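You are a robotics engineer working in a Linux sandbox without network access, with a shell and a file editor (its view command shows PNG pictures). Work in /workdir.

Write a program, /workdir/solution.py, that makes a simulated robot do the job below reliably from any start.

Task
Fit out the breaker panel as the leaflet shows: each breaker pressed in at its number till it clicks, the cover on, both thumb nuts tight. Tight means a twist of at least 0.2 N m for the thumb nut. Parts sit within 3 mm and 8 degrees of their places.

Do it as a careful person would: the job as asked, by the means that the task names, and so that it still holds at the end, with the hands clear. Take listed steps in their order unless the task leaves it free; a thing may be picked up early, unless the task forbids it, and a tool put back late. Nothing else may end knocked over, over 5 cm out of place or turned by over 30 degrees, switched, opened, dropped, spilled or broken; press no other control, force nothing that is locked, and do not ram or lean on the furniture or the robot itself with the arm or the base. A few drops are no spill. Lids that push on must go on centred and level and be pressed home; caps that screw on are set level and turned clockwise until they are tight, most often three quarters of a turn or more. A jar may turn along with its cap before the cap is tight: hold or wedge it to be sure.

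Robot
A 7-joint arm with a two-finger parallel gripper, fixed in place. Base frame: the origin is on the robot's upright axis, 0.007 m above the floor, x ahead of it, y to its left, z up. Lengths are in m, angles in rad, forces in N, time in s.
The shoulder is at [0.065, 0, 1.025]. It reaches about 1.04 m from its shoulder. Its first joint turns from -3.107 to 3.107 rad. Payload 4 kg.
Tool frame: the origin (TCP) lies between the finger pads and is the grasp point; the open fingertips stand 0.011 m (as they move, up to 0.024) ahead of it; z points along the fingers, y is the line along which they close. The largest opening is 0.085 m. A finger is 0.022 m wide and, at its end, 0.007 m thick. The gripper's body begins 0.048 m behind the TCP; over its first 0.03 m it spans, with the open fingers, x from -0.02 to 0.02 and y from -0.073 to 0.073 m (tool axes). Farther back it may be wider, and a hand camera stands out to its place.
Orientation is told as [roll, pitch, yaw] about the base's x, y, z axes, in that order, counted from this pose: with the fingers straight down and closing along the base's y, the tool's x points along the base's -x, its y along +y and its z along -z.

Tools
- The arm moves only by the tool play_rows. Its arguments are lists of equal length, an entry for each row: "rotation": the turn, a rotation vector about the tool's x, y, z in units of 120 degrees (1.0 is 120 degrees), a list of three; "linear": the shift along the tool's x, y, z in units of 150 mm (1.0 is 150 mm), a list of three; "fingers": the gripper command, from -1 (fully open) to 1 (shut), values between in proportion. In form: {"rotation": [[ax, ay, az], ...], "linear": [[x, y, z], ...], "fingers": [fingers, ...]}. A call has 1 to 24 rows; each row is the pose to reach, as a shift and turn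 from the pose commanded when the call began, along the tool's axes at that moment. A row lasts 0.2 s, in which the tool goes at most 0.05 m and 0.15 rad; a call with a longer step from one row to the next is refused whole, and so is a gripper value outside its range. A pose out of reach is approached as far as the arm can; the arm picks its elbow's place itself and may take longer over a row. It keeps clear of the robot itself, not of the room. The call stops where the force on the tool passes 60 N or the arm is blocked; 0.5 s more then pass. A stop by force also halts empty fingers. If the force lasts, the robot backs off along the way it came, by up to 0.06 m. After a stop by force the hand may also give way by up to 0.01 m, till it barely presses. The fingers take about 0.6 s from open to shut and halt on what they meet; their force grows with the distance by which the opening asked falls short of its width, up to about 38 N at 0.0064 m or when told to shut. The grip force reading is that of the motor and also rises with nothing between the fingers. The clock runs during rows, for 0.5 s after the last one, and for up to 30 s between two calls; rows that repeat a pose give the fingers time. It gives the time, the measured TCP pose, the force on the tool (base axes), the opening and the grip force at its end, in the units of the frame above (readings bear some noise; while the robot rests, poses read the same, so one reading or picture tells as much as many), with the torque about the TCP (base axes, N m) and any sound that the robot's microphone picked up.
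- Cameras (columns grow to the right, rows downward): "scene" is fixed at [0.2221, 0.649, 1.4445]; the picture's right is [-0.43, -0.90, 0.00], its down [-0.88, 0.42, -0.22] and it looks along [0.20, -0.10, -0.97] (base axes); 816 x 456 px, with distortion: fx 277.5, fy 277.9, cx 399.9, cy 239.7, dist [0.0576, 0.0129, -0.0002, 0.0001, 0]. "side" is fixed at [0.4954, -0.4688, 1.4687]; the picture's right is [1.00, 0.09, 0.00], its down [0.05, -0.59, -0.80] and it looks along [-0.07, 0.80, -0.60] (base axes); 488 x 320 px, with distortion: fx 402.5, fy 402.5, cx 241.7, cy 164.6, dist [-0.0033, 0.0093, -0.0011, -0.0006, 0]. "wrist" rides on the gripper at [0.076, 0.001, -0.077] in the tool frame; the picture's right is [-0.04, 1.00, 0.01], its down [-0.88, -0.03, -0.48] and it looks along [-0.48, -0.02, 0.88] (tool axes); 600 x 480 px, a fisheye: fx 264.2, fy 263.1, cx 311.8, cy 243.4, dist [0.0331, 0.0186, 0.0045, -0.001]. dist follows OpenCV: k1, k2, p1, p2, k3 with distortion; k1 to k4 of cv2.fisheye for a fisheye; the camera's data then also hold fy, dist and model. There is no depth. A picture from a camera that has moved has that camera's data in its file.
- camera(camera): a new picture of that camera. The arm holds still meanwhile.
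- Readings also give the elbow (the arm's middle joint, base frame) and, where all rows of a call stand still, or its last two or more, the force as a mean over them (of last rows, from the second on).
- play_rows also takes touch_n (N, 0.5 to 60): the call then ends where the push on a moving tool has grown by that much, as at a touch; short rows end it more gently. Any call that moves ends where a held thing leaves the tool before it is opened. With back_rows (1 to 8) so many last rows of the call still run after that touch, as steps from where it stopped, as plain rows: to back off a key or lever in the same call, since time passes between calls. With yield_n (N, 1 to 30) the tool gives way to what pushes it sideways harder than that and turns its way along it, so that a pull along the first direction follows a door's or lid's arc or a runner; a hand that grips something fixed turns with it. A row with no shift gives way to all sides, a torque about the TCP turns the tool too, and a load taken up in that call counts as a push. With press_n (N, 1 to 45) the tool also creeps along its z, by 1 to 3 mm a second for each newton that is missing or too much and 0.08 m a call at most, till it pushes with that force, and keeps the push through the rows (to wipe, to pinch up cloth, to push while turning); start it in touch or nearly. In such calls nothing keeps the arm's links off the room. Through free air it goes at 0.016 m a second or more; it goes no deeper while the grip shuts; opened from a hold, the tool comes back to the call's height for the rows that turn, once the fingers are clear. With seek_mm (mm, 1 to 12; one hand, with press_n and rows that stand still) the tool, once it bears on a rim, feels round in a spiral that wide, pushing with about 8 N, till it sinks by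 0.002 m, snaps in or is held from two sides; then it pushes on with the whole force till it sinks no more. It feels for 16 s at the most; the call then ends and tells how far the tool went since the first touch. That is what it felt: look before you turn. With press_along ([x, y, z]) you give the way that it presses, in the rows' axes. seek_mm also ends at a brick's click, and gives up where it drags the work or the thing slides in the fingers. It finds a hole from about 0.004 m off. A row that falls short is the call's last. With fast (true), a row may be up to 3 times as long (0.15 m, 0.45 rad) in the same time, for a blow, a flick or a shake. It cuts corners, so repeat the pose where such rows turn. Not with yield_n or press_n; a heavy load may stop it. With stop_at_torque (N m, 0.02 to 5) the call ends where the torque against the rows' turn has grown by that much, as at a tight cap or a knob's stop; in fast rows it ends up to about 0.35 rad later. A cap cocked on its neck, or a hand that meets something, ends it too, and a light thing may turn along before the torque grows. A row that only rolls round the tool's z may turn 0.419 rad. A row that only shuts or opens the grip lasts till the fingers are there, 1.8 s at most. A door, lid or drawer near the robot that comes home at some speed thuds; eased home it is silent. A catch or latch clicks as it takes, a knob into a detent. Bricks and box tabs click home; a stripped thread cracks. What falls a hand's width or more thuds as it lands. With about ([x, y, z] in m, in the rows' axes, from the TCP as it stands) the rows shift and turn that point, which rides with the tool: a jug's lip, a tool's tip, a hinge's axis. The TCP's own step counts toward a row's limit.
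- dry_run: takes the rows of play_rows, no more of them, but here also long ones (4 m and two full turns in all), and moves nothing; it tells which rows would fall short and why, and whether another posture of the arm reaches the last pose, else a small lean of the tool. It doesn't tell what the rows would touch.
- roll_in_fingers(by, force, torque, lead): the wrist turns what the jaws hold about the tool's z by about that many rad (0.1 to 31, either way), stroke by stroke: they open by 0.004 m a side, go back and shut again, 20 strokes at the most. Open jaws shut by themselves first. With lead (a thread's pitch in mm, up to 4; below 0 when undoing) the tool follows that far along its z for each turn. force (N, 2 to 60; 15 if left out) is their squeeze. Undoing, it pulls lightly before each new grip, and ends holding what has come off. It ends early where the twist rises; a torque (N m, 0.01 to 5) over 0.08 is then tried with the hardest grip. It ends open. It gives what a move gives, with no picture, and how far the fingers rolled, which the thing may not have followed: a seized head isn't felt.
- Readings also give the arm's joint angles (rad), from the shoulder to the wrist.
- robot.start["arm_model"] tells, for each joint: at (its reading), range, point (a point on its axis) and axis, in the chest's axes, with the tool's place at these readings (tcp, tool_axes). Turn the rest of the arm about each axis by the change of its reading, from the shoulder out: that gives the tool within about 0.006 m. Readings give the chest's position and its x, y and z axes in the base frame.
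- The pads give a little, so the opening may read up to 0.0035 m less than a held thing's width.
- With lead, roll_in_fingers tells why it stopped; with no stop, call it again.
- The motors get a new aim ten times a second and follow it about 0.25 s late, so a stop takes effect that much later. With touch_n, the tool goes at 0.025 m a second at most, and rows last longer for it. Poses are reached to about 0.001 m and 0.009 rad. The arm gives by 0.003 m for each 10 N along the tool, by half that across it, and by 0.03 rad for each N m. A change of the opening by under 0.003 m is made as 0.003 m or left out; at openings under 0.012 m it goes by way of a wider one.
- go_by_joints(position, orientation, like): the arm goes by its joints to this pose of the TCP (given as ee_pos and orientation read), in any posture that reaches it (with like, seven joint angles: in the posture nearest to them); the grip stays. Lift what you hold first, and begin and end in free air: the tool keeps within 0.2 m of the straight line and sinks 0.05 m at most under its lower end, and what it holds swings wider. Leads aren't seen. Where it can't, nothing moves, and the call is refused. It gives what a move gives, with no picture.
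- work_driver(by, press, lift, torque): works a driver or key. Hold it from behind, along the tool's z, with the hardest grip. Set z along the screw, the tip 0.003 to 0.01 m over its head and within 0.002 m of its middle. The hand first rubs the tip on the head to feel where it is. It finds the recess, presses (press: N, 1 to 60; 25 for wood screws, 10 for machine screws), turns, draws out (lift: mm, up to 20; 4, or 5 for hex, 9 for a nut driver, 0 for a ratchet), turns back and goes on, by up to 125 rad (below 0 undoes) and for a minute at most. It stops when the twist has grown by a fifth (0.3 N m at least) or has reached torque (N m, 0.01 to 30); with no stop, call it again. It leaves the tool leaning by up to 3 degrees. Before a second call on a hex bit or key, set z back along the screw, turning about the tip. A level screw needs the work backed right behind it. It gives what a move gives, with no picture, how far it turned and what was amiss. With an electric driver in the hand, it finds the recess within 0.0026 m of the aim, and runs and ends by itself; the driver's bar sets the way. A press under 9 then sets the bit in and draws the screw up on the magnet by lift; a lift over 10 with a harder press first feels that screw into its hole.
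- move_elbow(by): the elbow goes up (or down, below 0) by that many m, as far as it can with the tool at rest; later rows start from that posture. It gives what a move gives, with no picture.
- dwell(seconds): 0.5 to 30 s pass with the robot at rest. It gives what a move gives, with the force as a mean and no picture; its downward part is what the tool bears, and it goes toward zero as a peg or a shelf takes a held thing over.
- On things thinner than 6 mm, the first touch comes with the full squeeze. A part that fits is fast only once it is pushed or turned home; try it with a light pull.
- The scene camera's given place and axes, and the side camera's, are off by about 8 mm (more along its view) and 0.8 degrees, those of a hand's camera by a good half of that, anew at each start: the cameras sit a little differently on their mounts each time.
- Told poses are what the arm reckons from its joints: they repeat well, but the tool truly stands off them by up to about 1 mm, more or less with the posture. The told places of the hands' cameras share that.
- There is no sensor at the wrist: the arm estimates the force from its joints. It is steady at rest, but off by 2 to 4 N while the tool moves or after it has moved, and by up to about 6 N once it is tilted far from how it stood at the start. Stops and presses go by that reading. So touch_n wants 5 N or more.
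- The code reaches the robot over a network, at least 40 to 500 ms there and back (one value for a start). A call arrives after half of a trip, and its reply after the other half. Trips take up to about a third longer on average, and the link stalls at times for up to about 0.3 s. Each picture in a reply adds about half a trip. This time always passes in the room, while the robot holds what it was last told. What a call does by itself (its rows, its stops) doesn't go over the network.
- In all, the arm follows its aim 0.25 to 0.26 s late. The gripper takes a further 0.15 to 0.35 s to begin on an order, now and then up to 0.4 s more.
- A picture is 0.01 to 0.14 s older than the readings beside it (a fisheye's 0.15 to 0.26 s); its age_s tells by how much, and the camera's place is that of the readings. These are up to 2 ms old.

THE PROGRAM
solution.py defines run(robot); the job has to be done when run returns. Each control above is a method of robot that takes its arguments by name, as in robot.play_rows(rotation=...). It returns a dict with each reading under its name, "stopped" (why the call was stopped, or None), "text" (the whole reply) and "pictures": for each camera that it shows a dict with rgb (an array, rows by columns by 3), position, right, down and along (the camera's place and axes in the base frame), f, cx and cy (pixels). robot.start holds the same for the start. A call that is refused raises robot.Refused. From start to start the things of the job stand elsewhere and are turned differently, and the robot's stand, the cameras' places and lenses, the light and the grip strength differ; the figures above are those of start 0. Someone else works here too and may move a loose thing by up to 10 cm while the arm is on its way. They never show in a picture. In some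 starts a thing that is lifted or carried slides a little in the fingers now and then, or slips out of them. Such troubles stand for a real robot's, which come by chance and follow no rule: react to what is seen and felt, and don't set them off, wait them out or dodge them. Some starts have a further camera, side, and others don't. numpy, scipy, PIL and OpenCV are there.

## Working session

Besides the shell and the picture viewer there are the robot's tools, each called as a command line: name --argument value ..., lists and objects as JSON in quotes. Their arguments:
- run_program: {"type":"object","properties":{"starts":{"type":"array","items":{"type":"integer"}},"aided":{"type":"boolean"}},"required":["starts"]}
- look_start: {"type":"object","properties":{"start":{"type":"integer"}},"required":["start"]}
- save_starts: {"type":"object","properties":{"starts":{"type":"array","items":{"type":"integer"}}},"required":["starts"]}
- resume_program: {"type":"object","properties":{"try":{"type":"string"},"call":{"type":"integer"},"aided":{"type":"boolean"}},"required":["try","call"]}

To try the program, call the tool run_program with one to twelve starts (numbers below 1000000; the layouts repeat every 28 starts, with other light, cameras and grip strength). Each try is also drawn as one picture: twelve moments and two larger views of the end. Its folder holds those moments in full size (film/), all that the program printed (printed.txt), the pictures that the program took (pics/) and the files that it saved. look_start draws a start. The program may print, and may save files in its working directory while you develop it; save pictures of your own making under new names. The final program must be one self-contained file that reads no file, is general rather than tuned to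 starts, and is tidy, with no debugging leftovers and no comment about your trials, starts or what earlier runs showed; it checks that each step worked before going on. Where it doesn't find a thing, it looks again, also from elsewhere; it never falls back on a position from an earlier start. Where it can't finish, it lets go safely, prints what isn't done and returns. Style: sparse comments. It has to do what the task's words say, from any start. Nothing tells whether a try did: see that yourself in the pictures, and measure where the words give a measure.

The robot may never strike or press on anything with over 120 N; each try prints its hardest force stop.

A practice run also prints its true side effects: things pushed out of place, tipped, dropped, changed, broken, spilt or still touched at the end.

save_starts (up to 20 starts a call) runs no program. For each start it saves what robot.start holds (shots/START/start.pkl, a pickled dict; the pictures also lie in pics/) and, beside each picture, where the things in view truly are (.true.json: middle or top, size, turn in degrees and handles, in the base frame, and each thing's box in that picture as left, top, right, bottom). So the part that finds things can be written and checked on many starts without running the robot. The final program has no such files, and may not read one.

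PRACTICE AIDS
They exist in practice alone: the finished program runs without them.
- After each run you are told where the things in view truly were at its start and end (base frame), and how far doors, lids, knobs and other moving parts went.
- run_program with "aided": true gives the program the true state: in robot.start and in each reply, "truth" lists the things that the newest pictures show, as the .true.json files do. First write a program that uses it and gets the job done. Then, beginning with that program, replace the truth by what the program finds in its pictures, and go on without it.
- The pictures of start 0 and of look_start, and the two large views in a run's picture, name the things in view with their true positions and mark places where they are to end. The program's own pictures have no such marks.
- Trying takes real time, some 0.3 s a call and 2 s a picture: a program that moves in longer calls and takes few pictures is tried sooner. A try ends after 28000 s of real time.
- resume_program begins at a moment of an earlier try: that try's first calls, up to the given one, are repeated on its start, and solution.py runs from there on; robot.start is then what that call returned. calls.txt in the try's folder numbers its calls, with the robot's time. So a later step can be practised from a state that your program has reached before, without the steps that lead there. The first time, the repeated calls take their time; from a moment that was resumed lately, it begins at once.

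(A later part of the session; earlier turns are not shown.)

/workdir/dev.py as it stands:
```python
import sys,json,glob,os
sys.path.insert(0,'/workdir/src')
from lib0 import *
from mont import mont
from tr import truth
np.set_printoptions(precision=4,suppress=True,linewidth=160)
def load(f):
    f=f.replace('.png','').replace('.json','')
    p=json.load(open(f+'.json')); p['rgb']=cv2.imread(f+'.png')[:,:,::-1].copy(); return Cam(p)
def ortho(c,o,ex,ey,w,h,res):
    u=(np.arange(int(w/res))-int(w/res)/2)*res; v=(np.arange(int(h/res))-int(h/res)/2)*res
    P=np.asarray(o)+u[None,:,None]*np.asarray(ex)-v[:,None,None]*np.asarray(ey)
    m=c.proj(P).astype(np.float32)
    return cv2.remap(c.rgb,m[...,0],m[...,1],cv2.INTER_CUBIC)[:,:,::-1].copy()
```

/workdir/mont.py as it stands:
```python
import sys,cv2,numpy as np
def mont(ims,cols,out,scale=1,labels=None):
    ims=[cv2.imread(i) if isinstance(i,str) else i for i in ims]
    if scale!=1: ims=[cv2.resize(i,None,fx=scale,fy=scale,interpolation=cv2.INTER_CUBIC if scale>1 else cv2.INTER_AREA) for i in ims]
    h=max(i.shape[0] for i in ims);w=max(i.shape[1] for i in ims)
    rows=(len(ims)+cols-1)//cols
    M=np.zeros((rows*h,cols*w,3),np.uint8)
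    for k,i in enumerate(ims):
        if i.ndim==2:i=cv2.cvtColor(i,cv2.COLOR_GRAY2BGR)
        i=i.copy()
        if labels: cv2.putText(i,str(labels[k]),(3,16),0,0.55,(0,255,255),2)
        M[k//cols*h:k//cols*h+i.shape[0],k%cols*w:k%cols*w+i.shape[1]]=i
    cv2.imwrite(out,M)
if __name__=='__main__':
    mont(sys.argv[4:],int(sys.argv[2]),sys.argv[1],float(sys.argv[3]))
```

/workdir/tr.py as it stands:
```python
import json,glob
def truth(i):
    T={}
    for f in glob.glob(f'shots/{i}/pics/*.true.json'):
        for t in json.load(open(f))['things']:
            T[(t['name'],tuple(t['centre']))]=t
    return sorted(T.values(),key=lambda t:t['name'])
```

```bash
cd /workdir && sed 's/ my .*//' runs/007_start17/printed.txt | grep -v '^[a-z_ ]*: ' | cut -c1-230; python3 -c "
from dev import *
f=sorted(glob.glob('runs/007_start17/pics/*wrist.png'))
print([x[-13:-10] for x in f])
f=[f[i] for i in (3,5,7,8,9,11,14,15,20)]
mont(f,3,'v/a.png',1,[x[-13:-10] for x in f])"
```

```text
['stopped', 'text', 'clock', 'ee_pos', 'orientation', 'contact_force', 'ft_torque', 'opening', 'gripper_force', 'joint angles', 'elbow', "joints allow a turn about the tool's z of", 'chest position', 'chest axes', 'truth', 'pictur
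-8 t 45.9 p [0.2539 0.4454 0.8243] err [0.3 0.5 9.3] [ 1. -4. -0.] F [-0.1, -3.1, 14.5] T [0.05, 0.06, -0.17] op 0.0424 78.0 q [ 0.75  0.79 -0.66  1.66  0.59  0.91 -2.4 ]
-11 t 47.0 p [0.2541 0.4457 0.8243] err [ 0.5  0.8 12.3] [-1. -2. -0.] F [-0.4, -4.8, 20.3] T [-0.03, 0.08, -0.17] op 0.0424 78.2 q [ 0.76  0.79 -0.66  1.66  0.59  0.91 -2.4 ]
-14 t 48.1 p [0.2541 0.4458 0.8242] err [ 0.5  0.9 15.2] [-1. -3. -2.] F [-0.9, -6.3, 26.0] T [-0.14, 0.1, -0.21] op 0.0424 78.0 q [ 0.76  0.79 -0.66  1.66  0.58  0.91 -2.4 ]
-17 t 49.2 p [0.2541 0.4454 0.8231] err [ 0.5  0.5 17.1] [-1. -2. -2.] F [-1.9, -7.8, 31.1] T [-0.26, 0.01, -0.19] op 0.0424 78.4 q [ 0.75  0.79 -0.66  1.66  0.58  0.9  -2.4 ]
     {'heard': 'snap'}
-20 t 50.4 p [0.2541 0.4454 0.8231] err [ 0.5  0.5 20.1] [-1. -2. -2.] F [-2.3, -9.0, 36.2] T [-0.26, 0.1, -0.2] op 0.0424 78.1 q [ 0.75  0.79 -0.66  1.66  0.58  0.9  -2.4 ]
-23 t 51.5 p [0.2541 0.4454 0.8231] err [ 0.5  0.5 23.1] [-1. -2. -2.] F [-2.7, -10.5, 42.1] T [-0.26, 0.16, -0.16] op 0.0424 78.2 q [ 0.76  0.79 -0.66  1.66  0.58  0.9  -2.4 ]
-26 t 52.6 p [0.2541 0.4454 0.8231] err [ 0.5  0.5 26.1] [-1. -2. -2.] F [-3.0, -12.4, 47.8] T [-0.38, 0.22, -0.28] op 0.0424 78.1 q [ 0.76  0.79 -0.66  1.66  0.58  0.9  -2.4 ]
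-29 t 53.7 p [0.2541 0.4454 0.8231] err [ 0.5  0.5 29.1] [-1. -2. -2.] F [-3.4, -13.6, 53.4] T [-0.42, 0.19, -0.16] op 0.0424 78.8 q [ 0.76  0.79 -0.66  1.66  0.58  0.9  -2.4 ]
     [['forty amp breaker', [0.254, 0.445, 0.79], [0.051, 0.075, 0.071], -43.0, 0, [0.755, 0.826]]]
relax t 54.9 p [0.2541 0.4454 0.8231] err [0.5 0.5 0.1] [-1. -2. -2.] F [0.6, 1.3, -0.4] T [0.12, -0.19, -0.16] op 0.0424 78.3 q [ 0.75  0.79 -0.67  1.66  0.59  0.91 -2.4 ]
pull t 55.8 p [0.2541 0.4453 0.8231] err [ 0.5  0.4 -3.9] [ 1. -1. -2.] F [1.4, 3.6, -8.1] T [0.27, -0.18, -0.19] op 0.0424 77.7 q [ 0.75  0.79 -0.67  1.66  0.59  0.91 -2.4 ]
     [['forty amp breaker', [0.254, 0.445, 0.79], [0.051, 0.075, 0.071], -43.0, 0, [0.755, 0.826]]]
     [['panel cover', [0.672, 0.209, 0.755], [0.278, 0.177, 0.02], 93.0, 0, [0.744, 0.765]]]
at t 68.1 p [0.6225 0.2058 0.772 ] err [-0.4 -0.3 -0.1] [-0.  2. -3.] F [-1.3, -1.1, 2.6] T [0.28, -0.17, -0.03] op 0.0397 0.0 q [-0.1   1.25 -1.13  1.21  1.1   1.3   0.64]
shut t 69.4 p [0.6226 0.2057 0.7724] err [-0.3 -0.4  0.3] [ 0.  0. -3.] F [-0.2, -0.6, 3.4] T [-0.12, 0.2, -0.12] op 0.012 78.6 q [-0.1   1.25 -1.13  1.21  1.1   1.3   0.64]
     {'mean force': [-1.07, -0.82, 3.05]}
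     [['panel cover', [0.671, 0.208, 0.755], [0.278, 0.177, 0.02], 93.0, 0, [0.744, 0.765]]]
lift t 71.0 p [0.6226 0.2063 0.7929] err [-0.3  0.2  0.8] [ 2.  3. -3.] F [0.5, 0.0, 1.5] T [0.11, 0.17, -0.04] op 0.012 78.9 q [-0.1   1.24 -1.16  1.2   1.09  1.34  0.65]
     [['panel cover', [0.672, 0.209, 0.775], [0.278, 0.177, 0.02], 93.0, 0, [0.764, 0.785]]]
lift t 72.5 p [0.6227 0.2052 0.8722] err [-0.2 -0.9  0.1] [-0.  7. -2.] F [0.2, -1.3, -1.8] T [0.19, 0.1, -0.12] op 0.012 79.1 q [-0.1   1.14 -1.22  1.12  1.02  1.48  0.7 ]
     [['panel cover', [0.671, 0.209, 0.854], [0.278, 0.177, 0.02], 93.0, 0, [0.844, 0.865]]]
over t 76.9 p [0.3346 0.4378 0.8759] err [0.6 0.2 1.6] [ 2. -2. -1.] F [-0.1, -0.3, -1.6] T [0.18, -0.07, -0.04] op 0.012 78.4 q [ 0.6   0.78 -0.73  1.49  0.56  1.09 -2.2 ]
     [['panel cover', [0.302, 0.402, 0.841], [0.278, 0.177, 0.02], -43.0, 0, [0.83, 0.851]]]
20 t 79.7 p [0.3341 0.438  0.8489] err [ 0.1  0.4 -0.4] [ 1. -1.  2.] F [-0.8, -0.8, 0.9] T [0.3, -0.14, -0.15] op 0.012 78.4 q [ 0.6   0.82 -0.73  1.52  0.6   1.03 -2.23]
15 t 80.8 p [0.3339 0.4372 0.8442] err [-0.1 -0.4 -0.1] [ 1. -1.  2.] F [-0.9, -2.8, -1.7] T [0.58, -0.13, -0.12] op 0.012 78.6 q [ 0.6   0.82 -0.72  1.53  0.6   1.02 -2.24]
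     [['panel cover', [0.301, 0.401, 0.826], [0.278, 0.177, 0.02], -43.0, 0, [0.816, 0.837]]]
12 t 82.2 p [0.3343 0.4378 0.8413] err [0.3 0.2 0. ] [ 1. -1.  2.] F [-0.5, -1.5, -0.4] T [0.41, -0.1, -0.14] op 0.012 78.6 q [ 0.6   0.83 -0.72  1.53  0.61  1.02 -2.24]
9 t 83.3 p [0.3338 0.4375 0.8381] err [-0.2 -0.1 -0.2] [ 1. -1.  2.] F [-1.3, -1.5, 0.3] T [0.4, -0.21, -0.12] op 0.012 78.5 q [ 0.61  0.83 -0.71  1.53  0.61  1.01 -2.24]
6 t 84.4 p [0.3344 0.4377 0.8346] err [ 0.4  0.1 -0.7] [ 1. -1.  2.] F [-0.3, -1.7, 0.6] T [0.42, -0.06, -0.09] op 0.012 78.8 q [ 0.61  0.83 -0.71  1.53  0.61  1.   -2.24]
3 t 85.5 p [0.3345 0.438  0.8319] err [ 0.5  0.4 -0.4] [ 1. -1.  2.] F [0.1, -0.3, -0.8] T [0.22, -0.01, -0.08] op 0.012 78.5 q [ 0.61  0.84 -0.7   1.54  0.61  1.   -2.24]
1 t 86.4 p [0.3345 0.4378 0.8299] err [ 0.5  0.2 -0.4] [ 1. -1.  1.] F [-1.0, 0.0, -0.9] T [0.18, -0.18, -0.08] op 0.012 78.5 q [ 0.61  0.84 -0.7   1.54  0.61  0.99 -2.24]
-1 t 87.4 p [0.3345 0.4378 0.8293] err [0.5 0.2 1. ] [ 0. -0.  1.] F [-1.3, -3.0, 5.4] T [1.39, 0.69, 0.23] op 0.012 78.6 q [ 0.61  0.84 -0.7   1.54  0.61  0.99 -2.24]
-3 t 88.3 p [0.3341 0.438  0.8293] err [0.1 0.4 3. ] [ 1. -1.  2.] F [1.2, -0.7, 6.4] T [0.55, 0.59, 0.06] op 0.012 78.6 q [ 0.61  0.84 -0.7   1.54  0.61  0.99 -2.24]
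-6 t 89.4 p [0.3342 0.438  0.8293] err [0.2 0.4 6. ] [ 1. -4.  1.] F [-1.6, -2.9, 10.0] T [1.08, 0.06, 0.23] op 0.012 78.2 q [ 0.61  0.84 -0.7   1.54  0.62  0.99 -2.25]
     [['panel cover', [0.302, 0.402, 0.811], [0.278, 0.177, 0.02], -43.0, 0, [0.801, 0.822]]]
     [['panel cover', [0.302, 0.402, 0.811], [0.278, 0.177, 0.02], -43.0, 0, [0.801, 0.822]]]
     [['thumb nut', [0.375, 0.143, 0.753], [0.027, 0.027, 0.016], 69.0, 0, [0.744, 0.761]], ['thumb nut', [0.409, 0.053, 0.753], [0.027, 0.027, 0.016], 26.0, 0, [0.744, 0.761]]]
nut t 102.6 p [0.409  0.0524 0.7723] err [ 0.  -0.6  0.9] [-0.  2. -2.] F [-0.4, -0.9, 2.6] T [0.08, -0.02, -0.08] op 0.0264 77.1 q [-0.46  0.82 -0.88  2.14  1.04  0.71 -1.01]
     {'mean force': [-0.32, -0.99, 2.52]}
     [['thumb nut', [0.375, 0.143, 0.753], [0.027, 0.027, 0.016], 69.0, 0, [0.744, 0.761]], ['thumb nut', [0.409, 0.052, 0.753], [0.027, 0.027, 0.016], 26.0, 0, [0.744, 0.761]]]
     [['thumb nut', [0.375, 0.143, 0.753], [0.027, 0.027, 0.016], 69.0, 0, [0.744, 0.761]], ['thumb nut', [0.409, 0.053, 0.863], [0.027, 0.027, 0.016], 26.0, 0, [0.854, 0.871]]]
     [['thumb nut', [0.375, 0.143, 0.753], [0.027, 0.027, 0.016], 69.0, 0, [0.744, 0.761]], ['thumb nut', [0.229, 0.497, 0.827], [0.027, 0.027, 0.016], 64.0, 0, [0.819, 0.835]]]
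12 t 111.1 p [0.2291 0.4963 0.8427] err [ 0.5 -0.5  0.3] [ 1.  2. -3.] F [1.1, -1.3, 1.3] T [0.32, 0.16, 0.0] op 0.0264 77.0 q [ 0.72  0.96 -1.01  1.49  0.86  1.17 -1.06]
10 t 112.8 p [0.229  0.4967 0.8415] err [ 0.4 -0.1  1.1] [ 3.  4. -3.] F [-2.0, -0.2, 4.6] T [0.38, 0.01, -0.01] op 0.0264 77.2 q [ 0.72  0.96 -1.01  1.49  0.86  1.17 -1.06]
8 t 113.7 p [0.229  0.4967 0.8415] err [ 0.4 -0.1  3.1] [ 3.  4. -3.] F [-2.7, -0.9, 8.2] T [0.35, 0.0, 0.0] op 0.0264 77.4 q [ 0.72  0.96 -1.01  1.49  0.86  1.17 -1.06]
     [['thumb nut', [0.375, 0.143, 0.753], [0.027, 0.027, 0.016], 69.0, 0, [0.744, 0.761]], ['thumb nut', [0.229, 0.497, 0.822], [0.027, 0.027, 0.016], 64.0, 0, [0.814, 0.83]]]
roll t 181.4 p [0.2286 0.4975 0.8354] err [0. 0. 0.] [0. 0. 0.] F [0.0, -0.7, 2.1] T [0.19, 0.05, -0.02] op 0.0392 0.0 q [ 1.61  0.79  0.64  1.53 -0.53  1.   -2.98]
     {'mean force': [-0.02, -0.74, 2.16], 'fingers rolled': 15.533, 'strokes': 6}
     [['thumb nut', [0.375, 0.143, 0.753], [0.027, 0.027, 0.016], 69.0, 0, [0.744, 0.761]], ['thumb nut', [0.228, 0.497, 0.814], [0.027, 0.027, 0.016], -108.0, 0, [0.806, 0.822]]]
roll t 242.6 p [0.2286 0.4971 0.8342] err [0. 0. 0.] [0. 0. 0.] F [-0.3, -2.4, 2.6] T [0.48, -0.03, -0.02] op 0.0392 0.2 q [ 1.6   0.79  0.63  1.54 -0.54  0.99 -2.97]
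     {'mean force': [-0.77, -1.69, 2.74], 'fingers rolled': 12.566, 'strokes': 5}
     [['thumb nut', [0.375, 0.143, 0.753], [0.027, 0.027, 0.016], 69.0, 0, [0.744, 0.761]], ['thumb nut', [0.228, 0.497, 0.812], [0.027, 0.027, 0.016], -108.0, 0, [0.804, 0.82]]]
roll t 285.3 p [0.2278 0.4973 0.8347] err [0. 0. 0.] [0. 0. 0.] F [-0.2, -2.3, 3.4] T [0.49, 0.03, 0.01] op 0.0392 0.1 q [ 1.33  0.72  0.15  1.52 -0.14  0.9  -1.33]
     {'stopped': 'the twist at the wrist rose to the torque asked for', 'mean force': [-0.3, -2.3, 3.18], 'fingers rolled': 5.149, 'strokes': 4}
     [['thumb nut', [0.375, 0.143, 0.753], [0.027, 0.027, 0.016], 69.0, 0, [0.744, 0.761]], ['thumb nut', [0.228, 0.497, 0.811], [0.027, 0.027, 0.016], -57.0, 0, [0.803, 0.819]]]
     [['thumb nut', [0.375, 0.143, 0.753], [0.027, 0.027, 0.016], 69.0, 0, [0.744, 0.761]], ['thumb nut', [0.228, 0.497, 0.811], [0.027, 0.027, 0.016], -57.0, 0, [0.803, 0.819]]]
     [['thumb nut', [0.375, 0.143, 0.753], [0.027, 0.027, 0.016], 69.0, 0, [0.744, 0.761]], ['thumb nut', [0.228, 0.497, 0.811], [0.027, 0.027, 0.016], -57.0, 0, [0.803, 0.819]]]
nut t 295.7 p [0.3753 0.143  0.7716] err [0.3 0.  0.2] [ 0. -0.  5.] F [-1.4, -1.8, 3.1] T [0.38, -0.15, -0.06] op 0.0264 78.7 q [ 0.44  0.59  0.02  2.19 -0.04  0.37  0.05]
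     {'mean force': [-1.4, -1.69, 3.2]}
     [['thumb nut', [0.375, 0.143, 0.753], [0.027, 0.027, 0.016], 69.0, 0, [0.744, 0.761]], ['thumb nut', [0.228, 0.497, 0.811], [0.027, 0.027, 0.016], -57.0, 0, [0.803, 0.819]]]
     [['thumb nut', [0.375, 0.143, 0.863], [0.027, 0.027, 0.016], 69.0, 0, [0.855, 0.871]], ['thumb nut', [0.228, 0.497, 0.811], [0.027, 0.027, 0.016], -57.0, 0, [0.803, 0.819]]]
     [['thumb nut', [0.4, 0.336, 0.827], [0.027, 0.027, 0.016], 92.0, 0, [0.819, 0.835]], ['thumb nut', [0.228, 0.497, 0.811], [0.027, 0.027, 0.016], -57.0, 0, [0.803, 0.819]]]
12 t 304.3 p [0.4002 0.3363 0.8422] err [-0.5  0.4 -0.2] [3. 0. 4.] F [-0.1, -2.2, 2.3] T [0.3, -0.02, -0.02] op 0.0264 78.6 q [ 0.74  0.63 -0.06  1.69  0.04  0.82  0.01]
10 t 305.2 p [0.4003 0.3369 0.8415] err [-0.4  1.   1.1] [ 4. -1.  5.] F [0.3, -1.5, 4.8] T [0.19, 0.04, 0.0] op 0.0264 78.7 q [ 0.74  0.63 -0.06  1.69  0.04  0.82  0.01]
8 t 306.1 p [0.4004 0.337  0.8415] err [-0.3  1.1  3.1] [ 1.  1. -4.] F [0.6, -1.4, 6.0] T [0.29, -0.01, 0.0] op 0.0264 78.8 q [ 0.74  0.63 -0.05  1.68  0.04  0.83  0.  ]
6 t 307.0 p [0.4004 0.337  0.8415] err [-0.3  1.1  5.1] [-0.  0. -4.] F [-0.5, -2.7, 10.9] T [0.24, 0.04, -0.02] op 0.0264 78.8 q [ 0.74  0.63 -0.05  1.68  0.04  0.82  0.  ]
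     [['thumb nut', [0.401, 0.337, 0.823], [0.027, 0.027, 0.016], 91.0, 0, [0.814, 0.831]], ['thumb nut', [0.228, 0.497, 0.811], [0.027, 0.027, 0.016], -57.0, 0, [0.803, 0.819]]]
roll t 373.6 p [0.4016 0.335  0.8343] err [0. 0. 0.] [0. 0. 0.] F [-0.7, -1.7, 2.0] T [0.43, -0.07, -0.11] op 0.0392 0.1 q [ 1.29  0.77  0.84  1.71 -0.67  0.98 -3.04]
     {'mean force': [-0.52, -1.73, 1.66], 'fingers rolled': 16.232, 'strokes': 6}
     [['thumb nut', [0.402, 0.335, 0.814], [0.027, 0.027, 0.016], -118.0, 0, [0.806, 0.822]], ['thumb nut', [0.228, 0.497, 0.811], [0.027, 0.027, 0.016], -57.0, 0, [0.803, 0.819]]]
roll t 434.7 p [0.4017 0.3349 0.8337] err [0. 0. 0.] [0. 0. 0.] F [-0.2, -2.6, 3.9] T [0.47, -0.05, -0.14] op 0.0392 0.1 q [ 1.25  0.75  0.79  1.72 -0.66  0.96 -3.05]
     {'mean force': [-0.13, -2.74, 3.87], 'fingers rolled': 12.566, 'strokes': 5}
     [['thumb nut', [0.402, 0.335, 0.812], [0.027, 0.027, 0.016], -118.0, 0, [0.804, 0.82]], ['thumb nut', [0.228, 0.497, 0.811], [0.027, 0.027, 0.016], -57.0, 0, [0.803, 0.819]]]
roll t 478.4 p [0.4017 0.3342 0.8331] err [0. 0. 0.] [0. 0. 0.] F [-0.4, -1.0, 3.0] T [0.31, -0.08, -0.04] op 0.0392 0.0 q [ 1.09  0.68  0.5   1.71 -0.42  0.86 -2.02]
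     {'stopped': 'the twist at the wrist rose to the torque asked for', 'mean force': [-0.4, -1.08, 2.74], 'fingers rolled': 5.603, 'strokes': 4}
     [['thumb nut', [0.402, 0.335, 0.811], [0.027, 0.027, 0.016], -108.0, 0, [0.803, 0.819]], ['thumb nut', [0.228, 0.497, 0.811], [0.027, 0.027, 0.016], -57.0, 0, [0.803, 0.819]]]
     [['thumb nut', [0.402, 0.335, 0.811], [0.027, 0.027, 0.016], -108.0, 0, [0.803, 0.819]], ['thumb nut', [0.228, 0.497, 0.811], [0.027, 0.027, 0.016], -57.0, 0, [0.803, 0.819]]]
['042', '054', '061', '066', '069', '072', '074', '078', '081', '092', '097', '100', '105', '107', '112', '117', '120', '123', '126', '128', '131', '135', '137', '142', '147', '150', '153', '156', '158']
```

View /workdir/v/a.png

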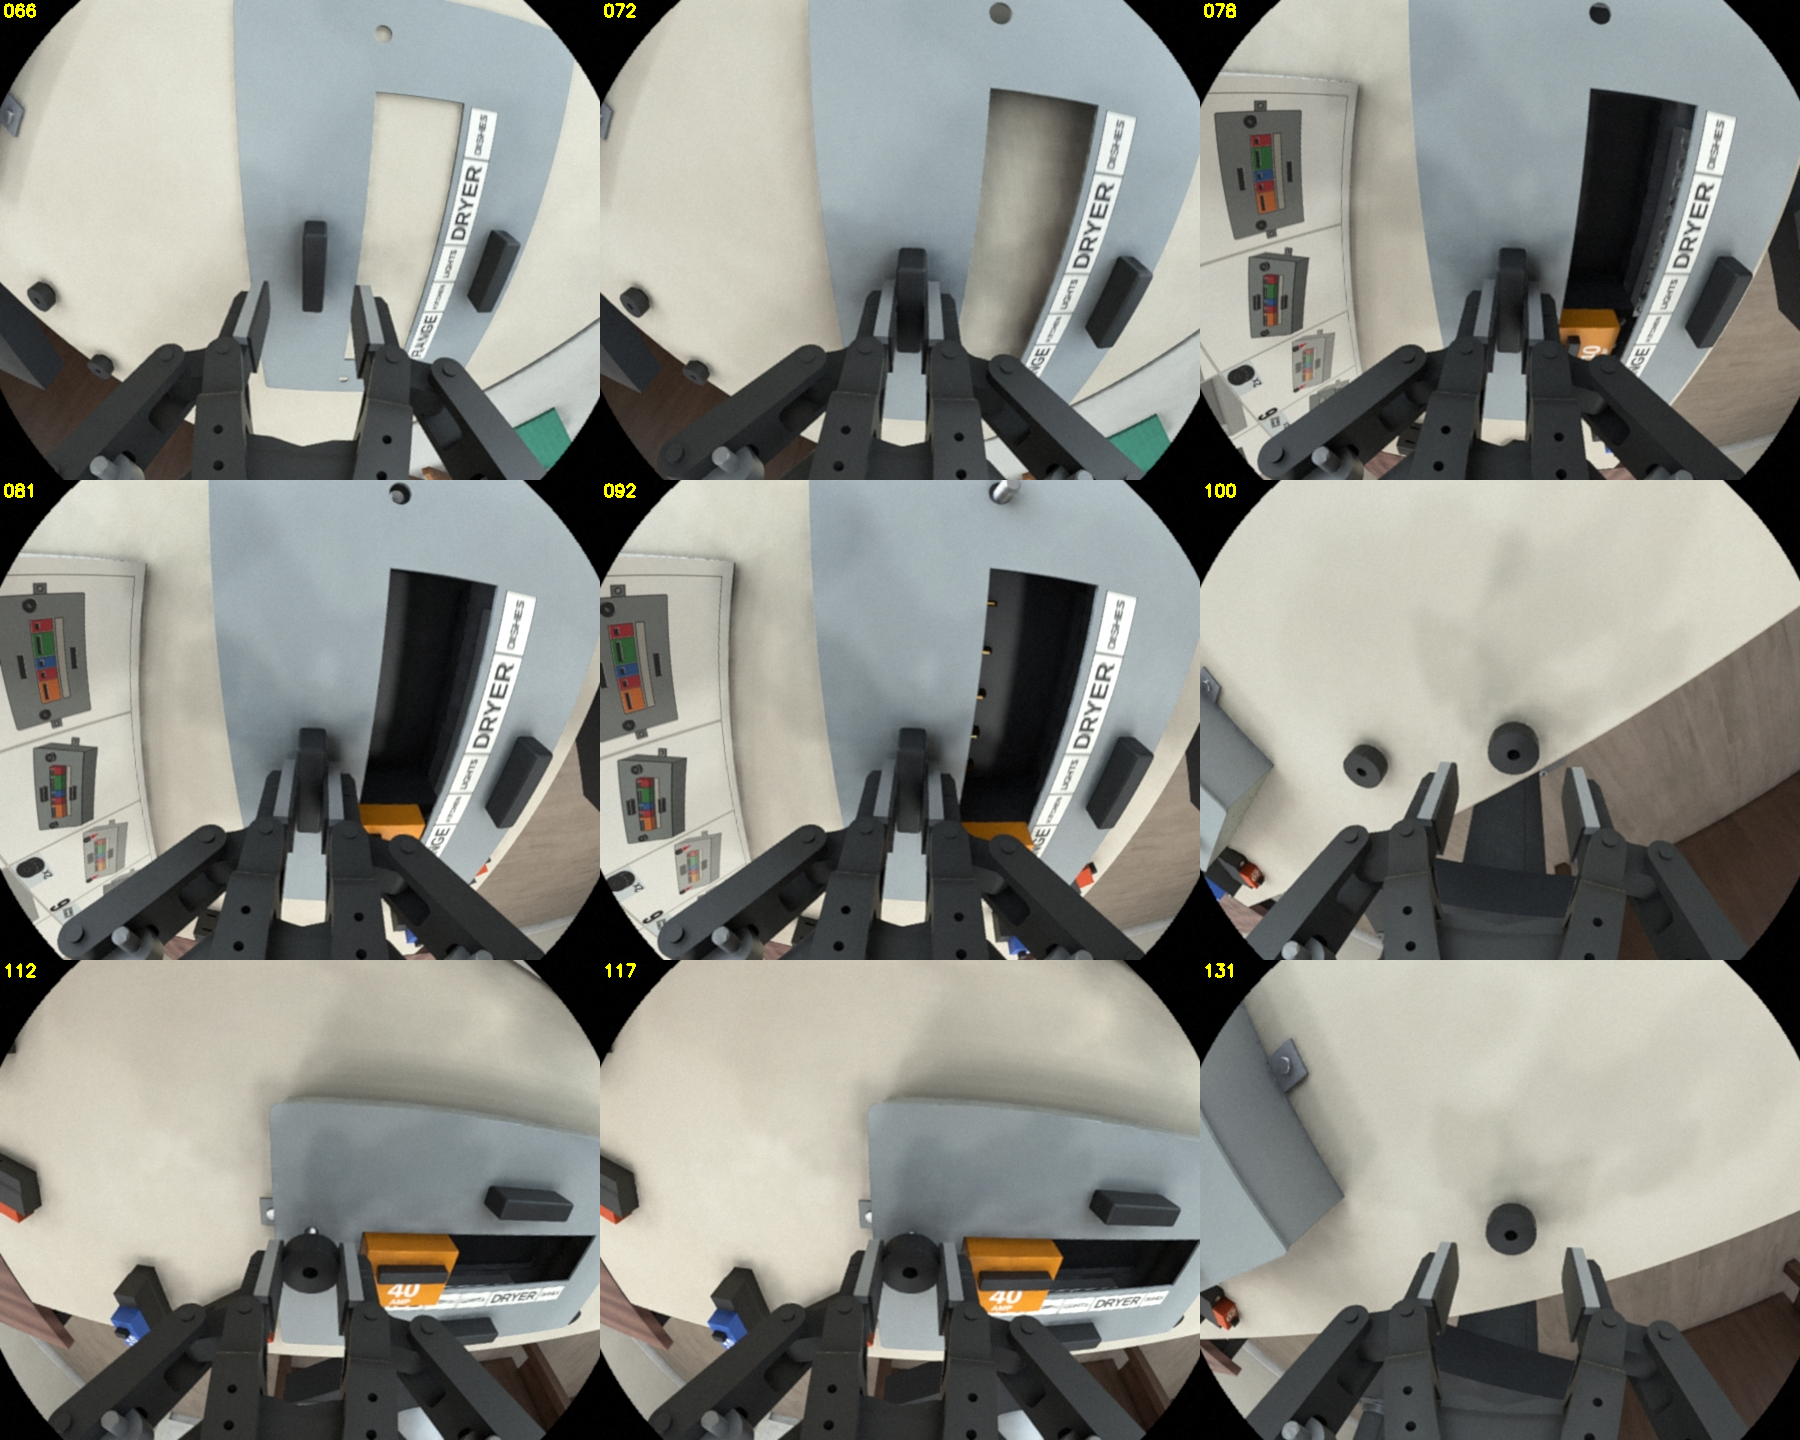

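```bash
cd /workdir && ls && cat src/lib0.py src/lib1.py src/e1.py
```

```text
ba0.py
ba1.py
dev.py
fit0.py
h17.npy
kin0.py
mont.py
pad0.py
pics
runs
shots
solution.py
src
start0
tr.py
v
x17.pkl
import numpy as np, cv2, pickle
from scipy.spatial.transform import Rotation as Rot
R0=np.diag([-1.,1,-1]); Z=np.array([0,0,1.])
def unit(v): v=np.asarray(v,float); return v/np.linalg.norm(v)
def rv(v): return Rot.from_rotvec(v).as_matrix()
def Rz(a): return rv([0,0,a])
def rpy2R(o): return Rot.from_euler('xyz',o).as_matrix()@R0
def R2rpy(R): return Rot.from_matrix(R@R0).as_euler('xyz')
class Cam:
    def __init__(s,p):
        s.pos=np.array(p['position'],float); R=np.array([p['right'],p['down'],p['along']],float).T
        u,_,vt=np.linalg.svd(R); s.R=u@vt
        s.f=np.array([p['f'],p.get('fy',p['f'])]); s.c=np.array([p['cx'],p['cy']]); s.d=np.array(p.get('dist',[0]*5),float)
        s.fish=p.get('model')=='fisheye'; s.rgb=p.get('rgb')
        s.K=np.array([[s.f[0],0,s.c[0]],[0,s.f[1],s.c[1]],[0,0,1]])
    def proj(s,P):
        q=(np.asarray(P,float)-s.pos)@s.R
        if s.fish:
            r=np.hypot(q[...,0],q[...,1])+1e-12; t=np.arctan2(r,q[...,2]); t2=t*t; k=s.d
            td=t*(1+t2*(k[0]+t2*(k[1]+t2*(k[2]+t2*k[3]))))
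            return q[...,:2]*(td/r)[...,None]*s.f+s.c
        z=np.maximum(q[...,2],1e-3); x=q[...,0]/z; y=q[...,1]/z; r2=x*x+y*y; k=s.d
        g=1+r2*(k[0]+r2*(k[1]+r2*k[4]))
        return np.stack([x*g+2*k[2]*x*y+k[3]*(r2+2*x*x),y*g+k[2]*(r2+2*y*y)+2*k[3]*x*y],-1)*s.f+s.c
    def ray(s,uv):
        uv=np.asarray(uv,float); p=uv.reshape(-1,1,2)
        n=cv2.fisheye.undistortPoints(p,s.K,s.d[:4]) if s.fish else cv2.undistortPoints(p,s.K,s.d)
        d=np.c_[n.reshape(-1,2),np.ones(len(n))]@s.R.T
        return (d/np.linalg.norm(d,axis=1)[:,None]).reshape(uv.shape[:-1]+(3,))
    def plane(s,uv,z):
        d=s.ray(uv); return s.pos+d*((z-s.pos[2])/d[...,2])[...,None]
class Arm:
    def __init__(s,robot):
        s.robot=robot; s.take(robot.start); s.cp,s.cR=s.p.copy(),s.R.copy(); s.fing=-1. if s.r['opening']>0.083 else 1.
        w=robot.start.get('pictures',{}).get('wrist') or robot.camera(camera='wrist')['pictures']['wrist']
        c=Cam(w); s.camp=s.R.T@(c.pos-s.p); s.camR=s.R.T@c.R
    def take(s,r):
        s.r=r; s.p=np.array(r['ee_pos']); s.R=rpy2R(r['orientation']); s.F=np.array(r['contact_force']); return r
    def rows(s,poses,fing=None,**kw):
        if fing is None: fing=s.fing
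        fing=list(np.broadcast_to(fing,len(poses)).astype(float))
        r=s.robot.play_rows(rotation=[(Rot.from_matrix(s.cR.T@R).as_rotvec()/np.radians(120)).tolist() for p,R in poses],
            linear=[(s.cR.T@(p-s.cp)/.15).tolist() for p,R in poses],fingers=[float(f) for f in fing],**kw)
        s.take(r); s.fing=fing[-1]; s.cp,s.cR=np.array(poses[-1][0],float),poses[-1][1]
        if r['stopped'] or 'press_n' in kw or 'yield_n' in kw: s.cp,s.cR=s.p.copy(),s.R.copy()
        return r
    def move(s,p=None,R=None,fing=None,v=0.04,w=0.14,**kw):
        p=s.cp if p is None else np.array(p,float); R=s.cR if R is None else R
        p0,Ra=s.cp.copy(),s.cR.copy(); a=Rot.from_matrix(Ra.T@R).as_rotvec()
        n=int(max(1,np.ceil(np.linalg.norm(p-p0)/v),np.ceil(np.linalg.norm(a)/w)))
        P=[(p0+(p-p0)*k/n,Ra@rv(a*k/n)) for k in range(1,n+1)]
        for i in range(0,n,24):
            r=s.rows(P[i:i+24],fing,**kw)
            if r['stopped']: print('STOP',r['stopped']); break
        return r
    def campose(s,pos,along,down):
        z=unit(along); x=unit(np.cross(down,z)); Rc=np.array([x,np.cross(z,x),z]).T
        R=Rc@s.camR.T
        return np.array(pos)-R@s.camp,R
    def pic(s,c='wrist'): return Cam(s.robot.camera(camera=c)['pictures'][c])
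SH=np.array([.06,0,1.0248]); L1,L2,L3=.4208,.3143,.3095
def wrap(a): return (a+np.pi)%(2*np.pi)-np.pi
def bearing(p): return np.arctan2(p[1]-SH[1],p[0]-SH[0])
def hand(p,roll=0.,out=0.,side=0.):
    return Rz(bearing(p))@rv([side,-out,0])@Rz(np.pi+roll)@R0
def polar(p,R):
    b=bearing(p); M=Rz(-b)@R; z=M[:,2]; ax=np.cross(-Z,z); n=np.linalg.norm(ax)
    t=ax/max(n,1e-9)*np.arctan2(n,-z[2]); x=rv(-t)@M[:,0]
    return np.array([b,np.hypot(*(p-SH)[:2]),p[2],np.arctan2(x[1],x[0]),-t[1],t[0]])
def unpolar(c):
    p=np.array([SH[0]+c[1]*np.cos(c[0]),SH[1]+c[1]*np.sin(c[0]),c[2]]); return p,hand(p,*c[3:])
def joints(p,R):
    w=p-L3*R[:,2]-SH; d=np.linalg.norm(w); c4=(d*d-L1*L1-L2*L2)/(2*L1*L2)
    q4=np.arccos(np.clip(c4,-1,1)); q1=np.arctan2(w[1],w[0])
    q2=np.arccos(w[2]/d)-np.arctan2(L2*np.sin(q4),L1+L2*np.cos(q4))
    M=(Rz(q1)@rv([0,q2+q4,0])).T@R@np.diag([-1.,-1,1])
    return np.array([q1,q2,0,q4,-np.arctan2(M[1,2],M[0,2]),np.arccos(np.clip(M[2,2],-1,1)),-np.arctan2(M[2,1],-M[2,0])])
class Arm2(Arm):
    def rows(s,poses,fing=None,**kw):
        r=Arm.rows(s,poses,fing,**kw)
        if 'out of reach' in r['text']:
            print('SHORT',[l for l in r['text'].split('\n') if 'reach' in l]); s.cp,s.cR=s.p.copy(),s.R.copy(); r['stopped']='short'
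        return r
    def go(s,p,R,fing=None):
        a,b=polar(s.cp,s.cR),polar(np.array(p),R); n=1
        while True:
            P=[unpolar(a+(b-a)*k/n) for k in range(n+1)]
            if all(np.linalg.norm(u[0]-v[0])<.047 and Rot.from_matrix(u[1].T@v[1]).magnitude()<.14 for u,v in zip(P,P[1:])): break
            n+=1
        for i in range(1,n+1,24):
            r=s.rows(P[i:i+24],fing)
            if r['stopped']: print('STOP',r['stopped']); break
        return r
    def rep(s,tag=''):
        r=s.r
        print(tag,'t',r['clock'],'p',np.round(s.p,4),'err',np.round((s.p-s.cp)*1e3,1),np.round(Rot.from_matrix(s.R@s.cR.T).as_rotvec()*1e3),'F',r['contact_force'],'T',r['ft_torque'],'op',r['opening'],r['gripper_force'],'q',np.round(r['joint angles'],2),'my',np.round(joints(s.p,s.R),2))
def tip(w): return .011+np.sqrt(.0571**2-(.0376-(.085-w)/2)**2)-.043
def fg(w): return float(np.clip(1-2*w/.085,-1,1))
def run(robot):
    np.set_printoptions(suppress=True,linewidth=250)
    print(list(robot.start))
    a=Arm2(robot); s=1.0156; zt=.744
    PP=np.array([.3008,.4015,zt]); PR=Rz(-.7517)
    def rep(t):
        a.rep(t); x={k:v for k,v in a.r.items() if k not in ('text','clock','ee_pos','orientation','contact_force','ft_torque','opening','gripper_force','joint angles','elbow','chest position','chest axes','pictures','truth',"joints allow a turn about the tool's z of") and v is not None}
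        if x: print('    ',x)
    def tr(n):
        r=robot.camera(camera='wrist'); print('    ',[list(t.values()) for t in r.get('truth',[]) if n in t['name']]); return [t for t in r.get('truth',[]) if n in t['name']]
    def settle(p,R):
        a.cp,a.cR=a.p.copy(),a.R.copy(); a.move(p,R)
    pt=np.array([.2536,.4449,.823])
    a.move(pt+Z*.002,v=.003)
    for d in np.arange(-8,-30,-3):
        a.move(pt+Z*d*1e-3,v=.003); rep(str(d))
        if a.F[2]>48: break
    tr('forty')
    a.move(pt); rep('relax'); a.move(pt+Z*.004); rep('pull');a.move(pt); a.move(fing=fg(.06)); a.move(pt+Z*.08); tr('forty')
    cR=Rz(1.6203); cp=np.array([.6716,.2085,zt])
    pg=cp+cR@np.array([0,.048,.002])*s+Z*(.001+tip(.012)); Rg=cR@np.diag([1.,-1,-1])
    a.go(pg+Z*.12,Rg,fg(.04)); a.move(pg+Z*.03); settle(pg+Z*.03,Rg); tr('cover'); a.move(pg,v=.01); rep('at'); a.move(fing=1); rep('shut'); tr('cover')
    Rh=a.R.T@cR; ph=a.R.T@(cp-a.p)
    a.move(pg+Z*.02,v=.01); rep('lift'); tr('cover'); a.move(pg+Z*.10); rep('lift'); tr('cover')
    seat=PP+Z*.056*s; Rt=PR@Rh.T; pt=seat-Rt@ph
    a.go(pt+Z*.045,Rt); rep('over'); settle(pt+Z*.03,Rt); tr('cover')
    for d in (20,15,12,9,6,3,1,-1,-3,-6):
        a.move(pt+Z*d*1e-3,v=.003); rep(str(d))
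        if d==15: tr('cover')
        if a.F[2]>10: break
    tr('cover')
    a.move(pt); a.move(fing=fg(.04)); a.move(pt+Z*.06); tr('cover')
    for nut,sx in (([.409,.053,zt],-.116),([.375,.143,zt],.116)):
        pg=np.array(nut)+Z*(.003+tip(.027)); Rg=hand(pg)
        a.go(pg+Z*.12,Rg,fg(.05)); a.move(pg+Z*.03); 
        t=min(tr('nut'),key=lambda t:np.linalg.norm(t['centre']-pg)); pg[:2]=t['centre'][:2]
        settle(pg+Z*.03,Rg); a.move(pg,v=.01); a.move(fing=1); rep('nut'); tr('nut')
        a.move(pg+Z*.11); tr('nut')
        pt=PP+PR@np.array([sx,.02,.058])*s+Z*(.003+tip(.027)); Rt=PR@np.diag([1.,-1,-1])@Rz(-np.pi/2)
        a.go(pt+Z*.05,Rt); a.move(pt+Z*.02); settle(pt+Z*.016,Rt); tr('nut')
        for d in (12,10,8,6,4,2,0):
            a.move(pt+Z*d*1e-3,v=.003); rep(str(d))
            if a.F[2]>8: break
        tr('nut')
        for k in range(3):
            r=a.take(robot.roll_in_fingers(by=31,force=30,torque=.35,lead=1.0)); a.cp,a.cR=a.p.copy(),a.R.copy(); rep('roll'); print(r['text']); tr('nut')
        a.move(a.p+Z*.06,fing=fg(r['opening'])); tr('nut')
```

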